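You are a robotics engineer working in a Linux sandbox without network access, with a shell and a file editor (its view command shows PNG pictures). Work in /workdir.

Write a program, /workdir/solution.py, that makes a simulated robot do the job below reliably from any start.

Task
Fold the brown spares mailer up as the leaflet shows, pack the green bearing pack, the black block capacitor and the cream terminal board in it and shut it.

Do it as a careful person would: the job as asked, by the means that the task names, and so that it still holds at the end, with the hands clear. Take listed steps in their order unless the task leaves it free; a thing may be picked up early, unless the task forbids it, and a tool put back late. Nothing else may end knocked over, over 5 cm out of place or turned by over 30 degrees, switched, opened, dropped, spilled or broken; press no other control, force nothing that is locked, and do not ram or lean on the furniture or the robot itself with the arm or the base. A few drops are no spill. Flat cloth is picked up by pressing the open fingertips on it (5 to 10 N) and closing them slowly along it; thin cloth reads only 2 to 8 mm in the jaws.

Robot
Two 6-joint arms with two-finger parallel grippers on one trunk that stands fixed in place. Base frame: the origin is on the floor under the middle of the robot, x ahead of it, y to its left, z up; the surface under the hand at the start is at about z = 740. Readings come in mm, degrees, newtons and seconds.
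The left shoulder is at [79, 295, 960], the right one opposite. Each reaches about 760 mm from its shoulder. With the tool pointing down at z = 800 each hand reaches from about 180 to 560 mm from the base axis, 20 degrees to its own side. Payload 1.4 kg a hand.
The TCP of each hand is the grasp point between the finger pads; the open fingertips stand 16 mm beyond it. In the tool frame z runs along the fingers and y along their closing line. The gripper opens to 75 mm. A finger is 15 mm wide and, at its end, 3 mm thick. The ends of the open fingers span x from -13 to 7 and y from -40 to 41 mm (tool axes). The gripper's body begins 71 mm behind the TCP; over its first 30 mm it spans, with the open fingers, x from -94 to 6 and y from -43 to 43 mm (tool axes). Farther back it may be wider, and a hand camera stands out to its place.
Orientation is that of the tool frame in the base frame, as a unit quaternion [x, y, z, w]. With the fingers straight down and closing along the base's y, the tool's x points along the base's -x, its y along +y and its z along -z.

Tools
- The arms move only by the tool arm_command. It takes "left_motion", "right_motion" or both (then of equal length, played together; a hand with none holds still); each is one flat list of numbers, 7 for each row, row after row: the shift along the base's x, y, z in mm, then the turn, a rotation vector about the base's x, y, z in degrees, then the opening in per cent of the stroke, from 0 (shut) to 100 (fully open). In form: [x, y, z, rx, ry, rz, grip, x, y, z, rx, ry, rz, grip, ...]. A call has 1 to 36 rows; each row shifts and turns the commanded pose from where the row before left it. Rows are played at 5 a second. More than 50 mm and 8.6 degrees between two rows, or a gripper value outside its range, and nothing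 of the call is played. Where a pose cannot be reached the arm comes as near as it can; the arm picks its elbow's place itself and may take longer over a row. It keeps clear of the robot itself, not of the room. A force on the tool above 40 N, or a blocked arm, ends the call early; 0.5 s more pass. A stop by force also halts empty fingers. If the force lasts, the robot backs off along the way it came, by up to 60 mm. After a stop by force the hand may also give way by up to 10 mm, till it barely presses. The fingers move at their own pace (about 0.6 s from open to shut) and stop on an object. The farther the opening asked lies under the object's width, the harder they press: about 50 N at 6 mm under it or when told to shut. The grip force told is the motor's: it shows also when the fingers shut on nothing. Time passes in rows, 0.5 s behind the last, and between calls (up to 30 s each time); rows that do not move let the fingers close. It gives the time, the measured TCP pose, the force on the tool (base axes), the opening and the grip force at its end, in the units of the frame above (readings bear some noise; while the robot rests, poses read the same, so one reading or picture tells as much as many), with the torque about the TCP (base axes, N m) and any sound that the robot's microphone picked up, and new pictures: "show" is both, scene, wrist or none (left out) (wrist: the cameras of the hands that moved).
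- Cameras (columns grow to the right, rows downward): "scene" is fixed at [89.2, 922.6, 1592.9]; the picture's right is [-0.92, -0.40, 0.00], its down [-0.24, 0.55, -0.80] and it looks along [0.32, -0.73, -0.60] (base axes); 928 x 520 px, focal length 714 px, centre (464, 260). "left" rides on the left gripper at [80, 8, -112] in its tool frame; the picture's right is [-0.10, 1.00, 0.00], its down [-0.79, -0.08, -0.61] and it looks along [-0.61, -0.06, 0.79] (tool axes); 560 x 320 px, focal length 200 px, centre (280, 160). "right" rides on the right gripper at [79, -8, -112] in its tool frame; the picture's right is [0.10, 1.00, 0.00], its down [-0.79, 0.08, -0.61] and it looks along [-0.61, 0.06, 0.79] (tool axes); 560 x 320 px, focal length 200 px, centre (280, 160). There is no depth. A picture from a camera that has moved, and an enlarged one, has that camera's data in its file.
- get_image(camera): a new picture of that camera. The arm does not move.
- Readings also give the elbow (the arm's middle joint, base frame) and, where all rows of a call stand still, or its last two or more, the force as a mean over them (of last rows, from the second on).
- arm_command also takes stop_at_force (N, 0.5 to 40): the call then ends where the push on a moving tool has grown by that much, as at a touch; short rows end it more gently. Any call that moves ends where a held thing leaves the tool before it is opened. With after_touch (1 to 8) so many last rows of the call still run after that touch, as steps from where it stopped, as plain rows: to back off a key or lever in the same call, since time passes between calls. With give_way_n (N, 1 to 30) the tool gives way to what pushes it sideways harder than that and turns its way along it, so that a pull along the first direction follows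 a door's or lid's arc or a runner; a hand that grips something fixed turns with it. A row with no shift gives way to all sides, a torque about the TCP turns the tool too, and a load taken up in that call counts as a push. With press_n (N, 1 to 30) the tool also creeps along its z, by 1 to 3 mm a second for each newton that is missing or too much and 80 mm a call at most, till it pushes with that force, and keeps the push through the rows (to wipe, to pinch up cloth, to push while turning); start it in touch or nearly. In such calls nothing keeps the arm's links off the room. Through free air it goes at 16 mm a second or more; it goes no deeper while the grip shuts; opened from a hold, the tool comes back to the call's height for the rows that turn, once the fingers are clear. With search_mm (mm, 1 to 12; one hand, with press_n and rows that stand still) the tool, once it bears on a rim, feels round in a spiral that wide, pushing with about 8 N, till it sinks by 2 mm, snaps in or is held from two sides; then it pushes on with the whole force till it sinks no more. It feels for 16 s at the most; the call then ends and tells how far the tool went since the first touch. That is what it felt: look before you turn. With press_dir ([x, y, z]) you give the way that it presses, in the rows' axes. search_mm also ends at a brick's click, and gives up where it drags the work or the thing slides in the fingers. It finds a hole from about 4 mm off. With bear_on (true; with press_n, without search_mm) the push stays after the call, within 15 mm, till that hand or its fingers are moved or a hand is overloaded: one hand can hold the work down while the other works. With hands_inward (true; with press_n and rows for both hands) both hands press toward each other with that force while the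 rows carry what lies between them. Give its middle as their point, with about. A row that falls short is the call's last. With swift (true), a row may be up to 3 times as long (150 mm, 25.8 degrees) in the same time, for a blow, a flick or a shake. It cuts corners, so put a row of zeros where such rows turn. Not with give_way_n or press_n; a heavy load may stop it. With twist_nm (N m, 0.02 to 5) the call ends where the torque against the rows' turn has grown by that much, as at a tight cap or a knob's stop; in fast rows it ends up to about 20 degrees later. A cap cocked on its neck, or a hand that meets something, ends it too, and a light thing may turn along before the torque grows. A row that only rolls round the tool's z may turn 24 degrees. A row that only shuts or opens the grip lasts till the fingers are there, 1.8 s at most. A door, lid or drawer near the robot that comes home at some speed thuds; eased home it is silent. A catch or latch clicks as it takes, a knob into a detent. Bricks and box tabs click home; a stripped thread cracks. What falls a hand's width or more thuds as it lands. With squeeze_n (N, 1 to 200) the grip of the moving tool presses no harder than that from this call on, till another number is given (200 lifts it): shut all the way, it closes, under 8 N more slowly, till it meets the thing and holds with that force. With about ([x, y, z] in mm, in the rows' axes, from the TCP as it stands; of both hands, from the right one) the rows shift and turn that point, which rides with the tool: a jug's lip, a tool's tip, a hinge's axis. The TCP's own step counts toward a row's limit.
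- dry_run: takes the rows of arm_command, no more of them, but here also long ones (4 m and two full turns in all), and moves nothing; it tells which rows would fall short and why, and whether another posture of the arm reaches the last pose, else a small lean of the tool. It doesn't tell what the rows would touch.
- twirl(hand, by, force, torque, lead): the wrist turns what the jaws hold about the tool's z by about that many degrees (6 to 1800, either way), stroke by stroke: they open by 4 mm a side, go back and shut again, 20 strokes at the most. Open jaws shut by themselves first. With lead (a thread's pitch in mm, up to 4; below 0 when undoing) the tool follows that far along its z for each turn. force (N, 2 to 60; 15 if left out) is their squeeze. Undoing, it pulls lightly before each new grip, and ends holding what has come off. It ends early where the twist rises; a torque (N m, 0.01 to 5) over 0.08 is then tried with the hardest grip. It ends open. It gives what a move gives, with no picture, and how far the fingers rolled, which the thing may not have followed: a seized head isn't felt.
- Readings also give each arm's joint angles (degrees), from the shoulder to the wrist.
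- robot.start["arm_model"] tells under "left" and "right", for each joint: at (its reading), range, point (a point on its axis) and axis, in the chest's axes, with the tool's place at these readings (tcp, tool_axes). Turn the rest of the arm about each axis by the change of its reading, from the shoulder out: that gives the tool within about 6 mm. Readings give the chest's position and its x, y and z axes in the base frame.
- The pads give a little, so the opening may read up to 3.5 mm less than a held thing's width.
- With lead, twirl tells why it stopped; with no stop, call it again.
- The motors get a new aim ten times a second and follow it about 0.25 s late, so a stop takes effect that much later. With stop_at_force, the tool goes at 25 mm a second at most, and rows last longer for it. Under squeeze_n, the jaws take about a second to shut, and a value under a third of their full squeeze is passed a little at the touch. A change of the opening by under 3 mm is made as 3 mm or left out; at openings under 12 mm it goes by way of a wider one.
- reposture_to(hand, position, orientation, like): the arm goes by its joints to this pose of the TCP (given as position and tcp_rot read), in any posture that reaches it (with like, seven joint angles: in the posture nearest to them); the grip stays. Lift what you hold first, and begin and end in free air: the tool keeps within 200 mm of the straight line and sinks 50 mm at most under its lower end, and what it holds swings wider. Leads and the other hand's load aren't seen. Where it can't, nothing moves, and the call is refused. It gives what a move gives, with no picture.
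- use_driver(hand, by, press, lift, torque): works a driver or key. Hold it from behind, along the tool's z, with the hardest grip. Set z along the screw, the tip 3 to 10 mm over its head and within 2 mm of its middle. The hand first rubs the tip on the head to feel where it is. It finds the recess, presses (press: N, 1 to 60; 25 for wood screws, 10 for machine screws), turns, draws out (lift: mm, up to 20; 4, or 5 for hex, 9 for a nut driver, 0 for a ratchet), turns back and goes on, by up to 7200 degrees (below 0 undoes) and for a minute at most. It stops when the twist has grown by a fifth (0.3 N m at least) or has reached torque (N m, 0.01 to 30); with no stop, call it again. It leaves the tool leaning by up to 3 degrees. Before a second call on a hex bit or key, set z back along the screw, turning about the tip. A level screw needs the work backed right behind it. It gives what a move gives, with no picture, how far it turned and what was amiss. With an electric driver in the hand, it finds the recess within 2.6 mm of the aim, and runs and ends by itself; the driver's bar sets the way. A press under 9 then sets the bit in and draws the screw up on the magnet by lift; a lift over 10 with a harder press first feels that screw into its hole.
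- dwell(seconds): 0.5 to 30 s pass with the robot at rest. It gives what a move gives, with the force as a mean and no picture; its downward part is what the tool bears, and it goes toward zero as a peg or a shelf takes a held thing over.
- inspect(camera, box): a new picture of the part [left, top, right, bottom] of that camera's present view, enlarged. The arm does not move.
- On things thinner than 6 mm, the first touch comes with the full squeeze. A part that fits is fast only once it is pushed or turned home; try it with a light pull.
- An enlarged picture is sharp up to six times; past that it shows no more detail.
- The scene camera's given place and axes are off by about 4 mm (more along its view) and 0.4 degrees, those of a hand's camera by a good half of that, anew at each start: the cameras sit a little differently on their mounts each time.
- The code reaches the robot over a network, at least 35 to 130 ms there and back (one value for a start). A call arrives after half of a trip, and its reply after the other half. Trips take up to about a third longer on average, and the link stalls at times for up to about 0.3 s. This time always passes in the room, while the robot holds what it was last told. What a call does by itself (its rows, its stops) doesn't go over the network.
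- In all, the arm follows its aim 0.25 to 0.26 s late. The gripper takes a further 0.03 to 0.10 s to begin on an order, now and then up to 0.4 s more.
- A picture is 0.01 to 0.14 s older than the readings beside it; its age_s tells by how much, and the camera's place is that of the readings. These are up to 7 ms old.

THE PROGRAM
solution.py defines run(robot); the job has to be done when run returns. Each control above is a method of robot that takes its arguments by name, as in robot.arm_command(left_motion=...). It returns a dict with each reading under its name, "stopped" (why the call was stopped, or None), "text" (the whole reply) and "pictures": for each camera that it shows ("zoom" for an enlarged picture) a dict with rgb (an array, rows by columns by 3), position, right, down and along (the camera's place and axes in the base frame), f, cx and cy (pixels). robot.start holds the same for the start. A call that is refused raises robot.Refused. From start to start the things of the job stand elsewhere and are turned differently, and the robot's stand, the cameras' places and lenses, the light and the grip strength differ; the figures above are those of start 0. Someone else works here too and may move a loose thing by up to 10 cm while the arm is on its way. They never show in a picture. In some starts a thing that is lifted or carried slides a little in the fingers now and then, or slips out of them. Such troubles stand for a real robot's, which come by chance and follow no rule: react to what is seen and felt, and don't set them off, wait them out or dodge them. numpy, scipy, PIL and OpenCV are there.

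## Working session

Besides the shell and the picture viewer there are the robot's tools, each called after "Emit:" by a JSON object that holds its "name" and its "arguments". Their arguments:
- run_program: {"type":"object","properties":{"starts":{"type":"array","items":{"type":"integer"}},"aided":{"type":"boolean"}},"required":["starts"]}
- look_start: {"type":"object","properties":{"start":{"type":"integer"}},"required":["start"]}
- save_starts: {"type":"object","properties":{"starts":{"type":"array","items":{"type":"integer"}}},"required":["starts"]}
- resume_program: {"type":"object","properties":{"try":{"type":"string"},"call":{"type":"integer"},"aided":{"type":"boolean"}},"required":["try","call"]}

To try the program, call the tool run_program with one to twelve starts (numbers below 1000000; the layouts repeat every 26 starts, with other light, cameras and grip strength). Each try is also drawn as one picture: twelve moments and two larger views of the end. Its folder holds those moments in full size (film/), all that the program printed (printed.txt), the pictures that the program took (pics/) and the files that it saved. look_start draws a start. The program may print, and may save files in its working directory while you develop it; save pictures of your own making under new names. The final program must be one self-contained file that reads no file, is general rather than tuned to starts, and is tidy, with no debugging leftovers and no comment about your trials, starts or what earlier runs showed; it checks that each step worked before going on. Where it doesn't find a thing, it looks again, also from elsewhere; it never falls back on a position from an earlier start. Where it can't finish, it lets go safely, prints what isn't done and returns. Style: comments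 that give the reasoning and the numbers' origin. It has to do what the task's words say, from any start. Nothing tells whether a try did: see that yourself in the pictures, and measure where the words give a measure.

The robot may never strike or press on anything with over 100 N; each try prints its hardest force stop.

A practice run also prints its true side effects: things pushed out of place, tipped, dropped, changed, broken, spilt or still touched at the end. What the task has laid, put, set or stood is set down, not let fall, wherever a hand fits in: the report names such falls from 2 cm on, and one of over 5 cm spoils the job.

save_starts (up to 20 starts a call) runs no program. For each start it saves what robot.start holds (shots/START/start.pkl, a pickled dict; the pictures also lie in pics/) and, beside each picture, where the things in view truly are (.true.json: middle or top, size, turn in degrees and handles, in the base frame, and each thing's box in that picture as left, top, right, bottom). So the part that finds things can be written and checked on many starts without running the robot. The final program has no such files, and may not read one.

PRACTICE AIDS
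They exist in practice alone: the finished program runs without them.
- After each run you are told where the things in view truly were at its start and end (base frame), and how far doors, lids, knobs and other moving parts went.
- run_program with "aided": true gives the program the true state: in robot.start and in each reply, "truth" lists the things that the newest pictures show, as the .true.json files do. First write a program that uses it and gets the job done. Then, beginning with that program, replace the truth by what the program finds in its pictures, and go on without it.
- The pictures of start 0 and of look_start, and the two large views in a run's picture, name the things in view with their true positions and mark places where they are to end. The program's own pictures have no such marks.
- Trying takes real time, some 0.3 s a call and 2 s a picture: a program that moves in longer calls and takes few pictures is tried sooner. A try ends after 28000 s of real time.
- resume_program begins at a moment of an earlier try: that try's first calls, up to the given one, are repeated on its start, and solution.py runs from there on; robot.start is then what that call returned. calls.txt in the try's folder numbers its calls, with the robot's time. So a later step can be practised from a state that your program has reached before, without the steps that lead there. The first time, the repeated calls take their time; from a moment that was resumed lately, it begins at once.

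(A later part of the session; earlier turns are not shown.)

View /workdir/tmp/m.png

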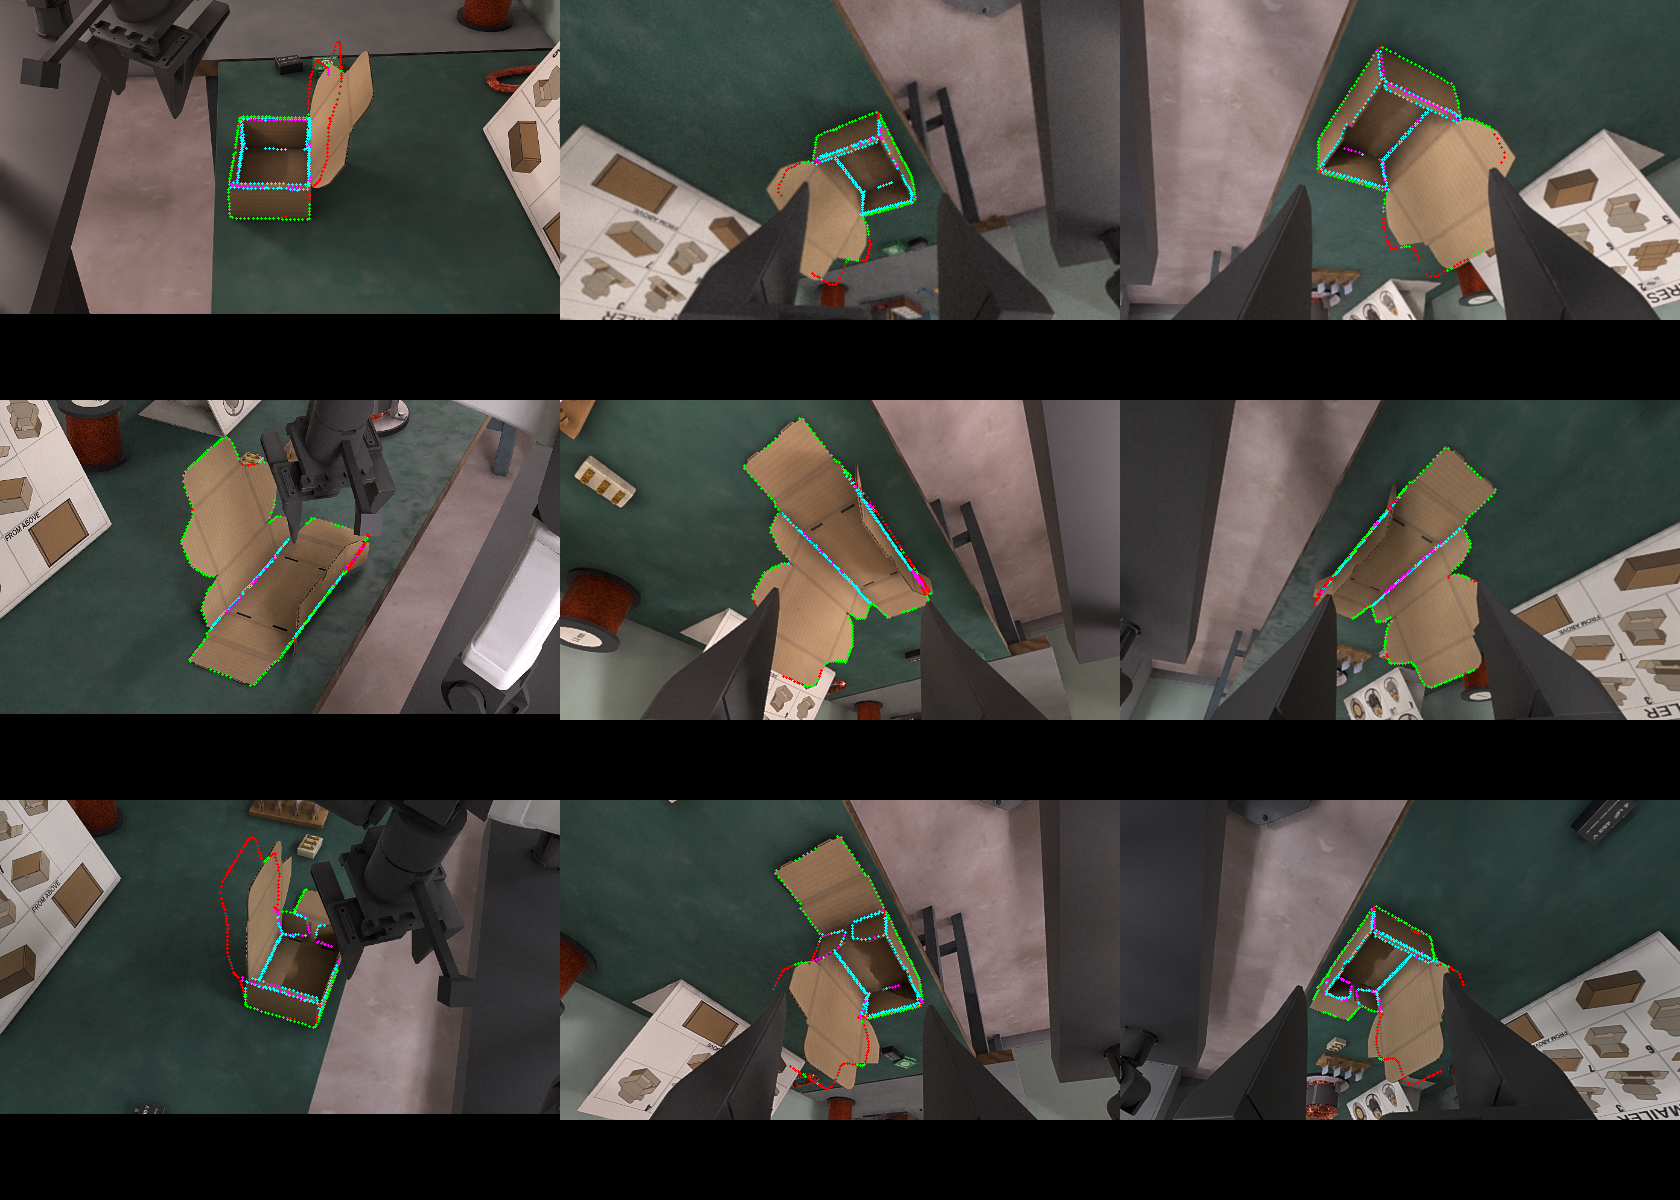

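```bash
cd /workdir; ls; wc -l src/*.py
```

```text
__pycache__
b.sh
exp
lg.sh
m.py
mk.sh
mock
pics
runs
shots
solution.py
src
start0
t
tmp
zm.py
    81 src/a_base.py
   352 src/b_arm.py
   122 src/c_mailer.py
   396 src/d_sight.py
   104 src/dev.py
   197 src/f_watch.py
   282 src/g_parts.py
   130 src/h_place.py
   547 src/m_job.py
  2211 total
```

```bash
cd /workdir; cat src/a_base.py src/b_arm.py
```

```text
"""Fold the spares mailer as its leaflet shows, pack the three parts and shut it.

Units are mm, degrees and newtons. The mailer's own frame has its origin on the table under the
middle of the base panel, x to the right, y toward the lid and z up.
"""
import copy
import re
from contextlib import suppress
from itertools import product

import cv2
import numpy as np
from scipy.optimize import least_squares, lsq_linear
from scipy.spatial.transform import Rotation

X, Y, Z = np.eye(3)
TABLE = 740.0
CARD = 3.0

# Hues as (log red/green, log green/blue), less the table's, which takes out a camera's colour cast,
# and how far pixels of that hue scatter about it.
BARE = (0.02, 0), (0.22, 0.11)
BROWN = (0.51, 0.17), (0.2, 0.17)
GREEN = (-0.3, 0.3), (0.4, 0.2)
PALE_GREEN = (0, 0.14), (0.22, 0.1)
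GREY = (0.32, -0.08), (0.2, 0.11)
CREAM = (0.35, 0.05), (0.16, 0.1)
BRASS = (0.55, 0.65), (0.25, 0.45)


class Stuck(Exception):
    """A step can't be completed."""


def unit(v):
    return np.asarray(v, float) / np.linalg.norm(v)


def cos(angle):
    return np.cos(np.radians(angle))


def sin(angle):
    return np.sin(np.radians(angle))


def wrap(angle, period=360):
    return (angle + period / 2) % period - period / 2


def heading(angle):
    """A way in the table's plane as a complex number, as places in that plane often are here."""
    return np.exp(1j * np.radians(angle))


def turn(axis, angle):
    """Matrix of a turn about a unit axis."""
    x, y, z = axis
    cross = np.array([[0, -z, y], [z, 0, -x], [-y, x, 0]])
    return np.eye(3) + sin(angle) * cross + (1 - cos(angle)) * cross @ cross


def rotvec(matrix):
    return Rotation.from_matrix(matrix).as_rotvec(degrees=True)


def spin(vector):
    return Rotation.from_rotvec(vector, degrees=True).as_matrix()


def attitude(along, camera):
    """Tool axes with the fingers pointing `along` and the camera's side (the fingers' straight
    edge, tool x) as near to `camera` as that allows."""
    z = unit(along)
    y = unit(np.cross(z, camera))
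    return np.column_stack([np.cross(y, z), y, z])


def camera_axes(picture):
    given = np.column_stack([picture["right"], picture["down"], picture["along"]])
    return Rotation.from_matrix(given).as_matrix()

# ------------------------------------------------------------------------------------- the arms

JOINTS = [0, 1, 3, 4, 5, 6]     # the readings list a seventh joint, which is fixed
TIP = np.array([0, 0, 16.0])    # the fingertips' middle, from the TCP
OPEN = 75.0
# Each joint is a spring toward its aim, in N m per radian, and lags by its friction, in degrees
# when it moves down or up its range. Both were identified from aims against readings.
STIFFNESS = np.array([80, 80, 80, 10, 10, 10.0])
FRICTION = np.array([[-0.45, -1.65, -0.75, -1.1, -0.8, -0.8], [0.45, 1.15, 0.85, 0.8, 0.8, 0.8]])
# What the motors' readings don't show, identified with the hand cameras: a link trails its motor by
# the gear's play, and sags by so many degrees for each 100 mm of lever that the hand's weight has.
PLAY = np.array([0.15, 0.05, 0.04, 0.09, 0.08, 0.07])
SAG = np.array([0, 0.12, 0.13, 0.39, 0.70, 0.27])
HAND_MIDDLE = np.array([-35, 0, -95.0])
# A finger's outline in the tool's axes, from its tip: its back edge (its straight edge is at x = 5),
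# its thickness and z. Measured on pictures, like the gripper's body and the camera's cube.
FINGER = [(-8, 2.5, 0), (-33, 7, -31), (-61, 18, -59), (-95, 23, -69), (-95, 23, -80)]
BODY = np.array([(x, y, z) for x in (-97, 4) for y in (-43, 43) for z in (-117, -87)])
CAMERA = np.array([(x, y, z) for x in (70, 96) for y in (-20, 20) for z in (-147, -121)])
WRIST = np.array([(x, y, z) for x in (-75, -15) for y in (-30, 30) for z in range(-260, -116, 24)])
STAND = (180, 880)      # the front and the top of the plate that carries the arms, with 10 mm to spare


def fingers(gap, margin=0):
    return [np.array([(x, side * y, z + margin) for back, thick, z in FINGER for x in (back - margin, 5 + margin)
                      for y in (gap / 2 - margin, gap / 2 + thick + margin)]) for side in (-1, 1)]


class OutOfReach(Stuck):
    pass


class Stopped(Stuck):
    pass


def lowest(axes):
    """How far the lowest corner of the shut fingertips lies below their middle."""
    return -min(axes[2] @ [x, y, 0] for x in (-8, 5) for y in (-2.5, 2.5))


class Arm:
    """One arm: its kinematics, its calibration and the rows that it has yet to play.

    All poses are those of the fingertips' middle. The joints are soft, so a pose is turned into
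    joint angles, the lag of friction and the give under a wanted push are added to these, and the
    pose that this gives is what the robot is told.
    """

    def __init__(self, start, name):
        self.name = name
        self.side = 1 if name == "right" else -1
        model = start["arm_model"][name]
        chest = np.array([0, 0, round(start["chest position"][2], -1)])
        self.at = np.array(model["at"])[JOINTS]
        self.low, self.high = np.array(model["range"])[JOINTS].T + [[1], [-1]]
        self.points = np.array(model["point"])[JOINTS] + chest
        self.axes = np.array([unit(model["axis"][j]) for j in JOINTS])
        self.tcp = np.array(model["tcp"]) + chest
        self.tool = Rotation.from_matrix(np.array(model["tool_axes"]).T).as_matrix()
        self.offset = np.zeros(6)       # true joint angles less their readings
        self.shift = np.zeros(3)        # true place of the arm's foot less the model's
        self.tilt = np.zeros(2)         # true turn of the foot about x and y
        self.mount = np.zeros(6)        # true place and turn of the camera, in its own axes
        self.friction = FRICTION.copy()
        self.gap, self.heading = OPEN, np.zeros(6)
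        self.source = None      # the pose in which it took up the part that it holds
        self.read(start)
        self.restart()
        (p, axes, _), picture = self.chain(self.told, TIP), start["pictures"][name]
        self.lens = axes.T @ (picture["position"] - p), axes.T @ camera_axes(picture)

    def restart(self):
        """Take the measured posture as the commanded one."""
        self.sent, self.heading = self.told, np.zeros(6)
        self.cancel()

    def cancel(self):
        """Drop the queued rows."""
        self.aim, self.wanted, self.push, self.rows = self.sent, self.q, np.zeros(6), []

    def read(self, reply):
        """Joint angles are told to 0.1 degree; the TCP's position (0.1 mm) sharpens them."""
        q = np.array(reply[self.name + "_joint angles"])[JOINTS]
        p, _, jacobian = self.chain(q)
        system = np.vstack([np.eye(6) / 0.04, np.radians(jacobian[:3]) / 0.1])
        miss = np.r_[np.zeros(6), (reply[self.name + "_position"] - p) / 0.1]
        self.told = q + np.linalg.lstsq(system, miss, rcond=None)[0]
        self.q = self.told - PLAY * self.heading
        self.opening = reply[self.name + "_finger_gap"]

    def chain(self, q, point=np.zeros(3)):
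        """Position, axes and Jacobian of a point of the tool in the robot's own model."""
        axes, origin = np.eye(3), np.zeros(3)
        pivots, lines = [], []
        for pivot, axis, angle in zip(self.points, self.axes, q - self.at):
            pivots.append(axes @ pivot + origin)
            lines.append(axes @ axis)
            axes = axes @ turn(axis, angle)
            origin = pivots[-1] - axes @ pivot
        p = axes @ (self.tcp + self.tool @ point) + origin
        lines = np.array(lines)
        return p, axes @ self.tool, np.vstack([np.cross(lines, p - pivots).T, lines.T])

    def true_chain(self, q):
        """The fingertips' position, axes and Jacobian with all the arm's errors allowed for."""
        lever = -self.chain(q, HAND_MIDDLE)[2][2]
        p, axes, jacobian = self.chain(q + self.offset + SAG * lever / 100, TIP)
        foot, tilt = self.points[0], turn(X, self.tilt[0]) @ turn(Y, self.tilt[1])
        return foot + self.shift + tilt @ (p - foot), tilt @ axes, jacobian

    def pose(self, q=None):
        """Where the fingertips truly are in this posture (the present one if none)."""
        return self.true_chain(self.q if q is None else q)[:2]

    def camera(self, q=None):
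        """The true place and axes of this hand's camera."""
        (p, axes), (place, lens) = self.pose(q), self.lens
        return p + axes @ (place + lens @ self.mount[:3]), axes @ lens @ spin(self.mount[3:])

    def hand(self):
        """The fingers and the gripper's body as they stand now, each by its corners."""
        p, axes = self.pose()
        return [p + solid @ axes.T for solid in (*fingers(self.opening, 1.5), BODY, WRIST)]

    def solve(self, p, axes, q=None, spare=2, lax=12):
        """The posture in which the fingertips truly have this pose, or None. Every joint keeps some
        degrees to spare for friction and pushing; to that end the hand may lean by `lax` degrees."""
        if q is None:
            out = p - self.points[0]
            q = np.array([np.degrees(np.arctan2(out[1], out[0])), 30, 90, 45, 90, 0.0])
        low, high, weight = self.low + spare, self.high - spare, np.repeat([1, 25], 3)
        low[2] = 26 + spare     # the elbow is straight at 14 degrees, and can't be steered near there
        for count in range(30):
            here, now, jacobian = self.true_chain(q)
            miss = np.r_[p - here, np.radians(rotvec(axes @ now.T))]
            system = np.vstack([jacobian * weight[:, None], (1 + count / 2) * np.eye(6)]) * np.pi / 180
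            bounds = np.clip([low - q, high - q], [[-25], [-24]], [[24], [25]])
            step = lsq_linear(system, np.r_[weight * miss, np.zeros(6)], bounds, "bvls").x
            if np.abs(step).max() < 0.02:
                break
            q = q + step
        self.worst = max(getattr(self, 'worst', 0), np.degrees(np.linalg.norm(miss[3:])) * (lax > 1))  #d
        return q if np.linalg.norm(miss[:3]) < 1 and np.degrees(np.linalg.norm(miss[3:])) < lax else None

    def reaches(self, p, axes, spare=4):
        """Whether the hand takes just this pose with ease, and is clear of the robot's stand in it."""
        hand = p + np.vstack([BODY, CAMERA, WRIST]) @ axes.T
        if (hand[:, [0, 2]] < STAND).all(1).any():
            return False
        return self.solve(p, axes, spare=spare, lax=0.5) is not None

    def give(self, q, push):
        """How far the aim must lead the joints for a force and moment (N mm) at the fingertips."""
        jacobian = self.chain(q + self.offset, TIP)[2]
        return np.degrees(jacobian.T @ push / 1000 / STIFFNESS)

    def firmest(self):
        """The hardest push down in the posture last queued. Where the joints trail their aims by
        13 degrees in all, the robot stops the arm as blocked; a quarter less is safe."""
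        return 9.8 / np.linalg.norm(self.give(self.wanted, np.r_[Z, 0, 0, 0]))

    def digs(self, p, axes, way):
        """How much the arm's give lowers fingertips that are dragged this way along the table, for
        each mm that the same force would press them down. Near 1 they jam."""
        q = self.solve(p, axes)
        down = self.chain(q + self.offset, TIP)[2][2]
        return (down @ self.give(q, np.r_[way, 0, 0, 0])) / (down @ self.give(q, np.r_[Z, 0, 0, 0]))

    def step(self, q, push):
        """Queue one posture; a joint that moves is led by its friction."""
        change = q - self.wanted
        moves = np.abs(change) > np.where(np.sign(change) == self.heading, 0, 0.15)
        self.heading = np.where(moves, np.sign(change), self.heading)
        self.wanted = np.where(moves, q, self.wanted)
        lag = np.where(self.heading > 0, self.friction[1], self.friction[0]) * (self.heading != 0)
        self.push = push
        self.command(self.wanted + lag + self.give(q, push))

    def split(self, first, last, gap):
        """The rows from one aim to the next, within a row's limits of 50 mm and 8.6 degrees."""
        (p0, axes0, _), (p1, axes1, _) = self.chain(first), self.chain(last)
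        size = max(np.linalg.norm(p1 - p0) / 46, np.linalg.norm(rotvec(axes1 @ axes0.T)) / 8)
        return [(between, gap) for between in np.linspace(first, last, int(size) + 2)[1:]]

    def command(self, aim):
        aim = np.clip(aim, self.low, self.high)
        self.rows += self.split(self.aim, aim, self.gap)
        self.aim = aim

    def motion(self, count):
        """The next rows in the robot's form: shifts and turns from the last commanded pose."""
        flat = []
        for aim, gap in self.wait(count - len(self.rows)).rows[:count]:
            (p0, axes0, _), (p1, axes1, _) = self.chain(self.sent), self.chain(aim)
            flat += [*(p1 - p0), *rotvec(axes1 @ axes0.T), np.clip(gap / OPEN, 0, 1) * 100]
            self.sent = aim
        return [float(v) for v in flat]

    def resume(self):
        """Lead from the measured posture back to the queued rows."""
        self.sent = self.told
        self.rows[:1] = self.split(self.told, *(self.rows or [(self.aim, self.gap)])[0])

    def to(self, p=None, axes=None, gap=None, push=(0, 0, 0), speed=120, by=0):
        """Queue a straight move to a pose (or `by` a shift), ending with that push."""
        p0, axes0 = self.pose(self.wanted)
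        p = (p0 if p is None else p) + by
        twist = np.zeros(3) if axes is None else rotvec(axes @ axes0.T)
        push0, push = self.push, np.r_[push, 0, 0, 0][:6]
        self.gap = self.gap if gap is None else gap
        count = 1 + int(max(np.linalg.norm(p - p0) * 5 / speed, np.linalg.norm(twist) / 7,
                            np.linalg.norm((push - push0)[:3]) / 4))
        for part in np.arange(1, count + 1) / count:
            q = self.solve(p0 + (p - p0) * part, spin(twist * part) @ axes0, self.wanted)
            if q is None:
                raise OutOfReach(f"the {self.name} hand can't reach {np.round(p)}")
            self.step(q, push0 + (push - push0) * part)
        return self

    def swing(self, p, axes, gap=None):
        """Queue a move by the joints, for free air: it never runs into a joint's limit."""
        goal = self.solve(p, axes)
        if goal is None:
            raise OutOfReach(f"the {self.name} hand can't reach {np.round(p)}")
        return self.posture(goal, gap)

    def posture(self, goal, gap=None):
        """Queue a move to these joint angles that doesn't dip on its way."""
        self.gap = self.gap if gap is None else gap
        (p0, axes0), (p, axes) = self.pose(self.wanted), self.pose(np.array(goal))
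        count = 1 + int(max(np.linalg.norm(p - p0) / 40, np.linalg.norm(rotvec(axes @ axes0.T)) / 7,
                            np.abs(goal - self.wanted).max() / 9))
        for q, height in zip(np.linspace(self.wanted, goal, count + 1)[1:],
                             np.linspace(p0[2], p[2], count + 1)[1:]):
            here, now = self.pose(q)
            raised = self.solve(np.r_[here[:2], height], now, q) if here[2] < height - 3 else None
            self.step(q if raised is None else raised, np.zeros(6))
        return self

    def back(self, distance, gap=None):
        """Queue a move back along the fingers."""
        return self.to(by=-distance * self.pose(self.wanted)[1][:, 2], gap=gap)

    def wait(self, rows=1, gap=None):
        self.gap = self.gap if gap is None else gap
        self.rows += [(self.aim, self.gap)] * rows
        return self

    def miss(self):
        return self.pose(self.wanted)[0] - self.pose()[0]

    def learn_friction(self):
        """At the end of a move in free air a joint's lag is its friction."""
        for joint in np.flatnonzero(self.heading):
            way = self.heading[joint]
            lag = way * np.clip(way * (self.aim[joint] - self.q[joint]), 0.1, 2.8)
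            self.friction[int(way > 0), joint] += 0.3 * (lag - self.friction[int(way > 0), joint])

    def correct(self):
        """Queue a nudge against what the fingertips miss. The shoulder and elbow stick most, so
        the lighter joints take the larger share; each one that moves is led by its friction."""
        give = self.give(self.wanted, self.push)
        lag = self.aim - self.q - give
        jacobian = np.radians(self.chain(self.q + self.offset, TIP)[2][:3])
        share = np.array([1, 0.25, 0.5, 1, 1, 0.3])
        shared = jacobian * share
        step = 0.5 * (self.wanted - self.q)
        step += share * np.linalg.solve(shared.T @ shared + 0.05 * np.eye(6),
                                        shared.T @ (self.miss() - jacobian @ step))
        moves = np.abs(step) * np.linalg.norm(jacobian, axis=0) > 0.35
        lead = np.where(step > 0, self.friction[1], self.friction[0])
        loaded = (np.sign(step) == np.sign(lag)) & (np.abs(lag) > 0.8 * np.abs(lead))
        self.heading = np.where(moves, np.sign(step), self.heading)
        self.command(np.where(moves, self.q + step + np.where(loaded, lag, 0.85 * lead) + give,
                              self.aim))


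class Rig:
    """Both arms, and the calls that play their queued rows."""

    def __init__(self, robot):
        self.robot = robot
        self.left, self.right = Arm(robot.start, "left"), Arm(robot.start, "right")
        self.arms = (self.left, self.right)
        self.reply = robot.start
        self.clicks = 0
        self.astray = False     # whether a commanded pose may differ from the one that was sent

    def other(self, arm):
        return self.left if arm is self.right else self.right

    def take(self, reply):
        self.reply = reply
        self.clicks += sum(line.count("click") for line in reply["text"].splitlines() if "heard" in line)
        for arm in self.arms:
            arm.read(reply)
        return reply

    def meet(self):
        """Let the arm with fewer queued rows wait for the other."""
        count = max(len(arm.rows) for arm in self.arms)
        for arm in self.arms:
            arm.wait(count - len(arm.rows))

    def play(self, **options):
        """Play the queued rows of both arms together, 36 to a call.

        Card that slides between the open jaws counts as a held thing lost. Such a stop drops
        the commanded poses of both arms, so they are taken up again and the rest is played.
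        """
        while busy := [arm for arm in self.arms if arm.rows]:
            count = min(36, max(len(arm.rows) for arm in busy))
            motions = {arm.name + "_motion": arm.motion(count) for arm in busy}
            stop = self.take(self.robot.arm_command(**motions, **options))["stopped"]
            self.astray |= bool(stop)
            if stop and "left the tool" not in stop:
                for arm in self.arms:
                    arm.restart()
                raise Stopped(stop)
            row = re.search(r"row (\d+)", stop or "")
            for arm in self.arms:
                del arm.rows[:int(row[1]) - 1 if row else count]
                if stop:
                    arm.resume()
            short = re.findall(r"short by ([\d.]+) mm and ([\d.]+) degrees", self.reply["text"])
            if any(float(way) > 2 or float(angle) > 1 for way, angle in short):
                self.astray = True
                raise Stopped("an arm fell short of its pose")

    def regain(self, posture):
        """After a stop, go to a posture by the robot's own planner: that sets the commanded poses anew."""
        for arm in self.arms if self.astray else ():
            p, axes, _ = arm.chain(np.array(posture))
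            self.take(self.robot.reposture_to(
                hand=arm.name, position=p.tolist(), orientation=Rotation.from_matrix(axes).as_quat().tolist(),
                like=np.insert(posture, 2, 0).tolist()))
            arm.sent, arm.heading = np.array(posture, float), np.zeros(6)
            arm.cancel()
        self.astray = False

    def settle(self, arm, within=1.5, tries=3):
        """Play the rows and bring this hand, which is in free air, to where it is wanted."""
        self.play()
        arm.learn_friction()
        for _ in range(tries):
            if np.linalg.norm(arm.miss()) < within:
                break
            arm.correct()
            self.play()
```

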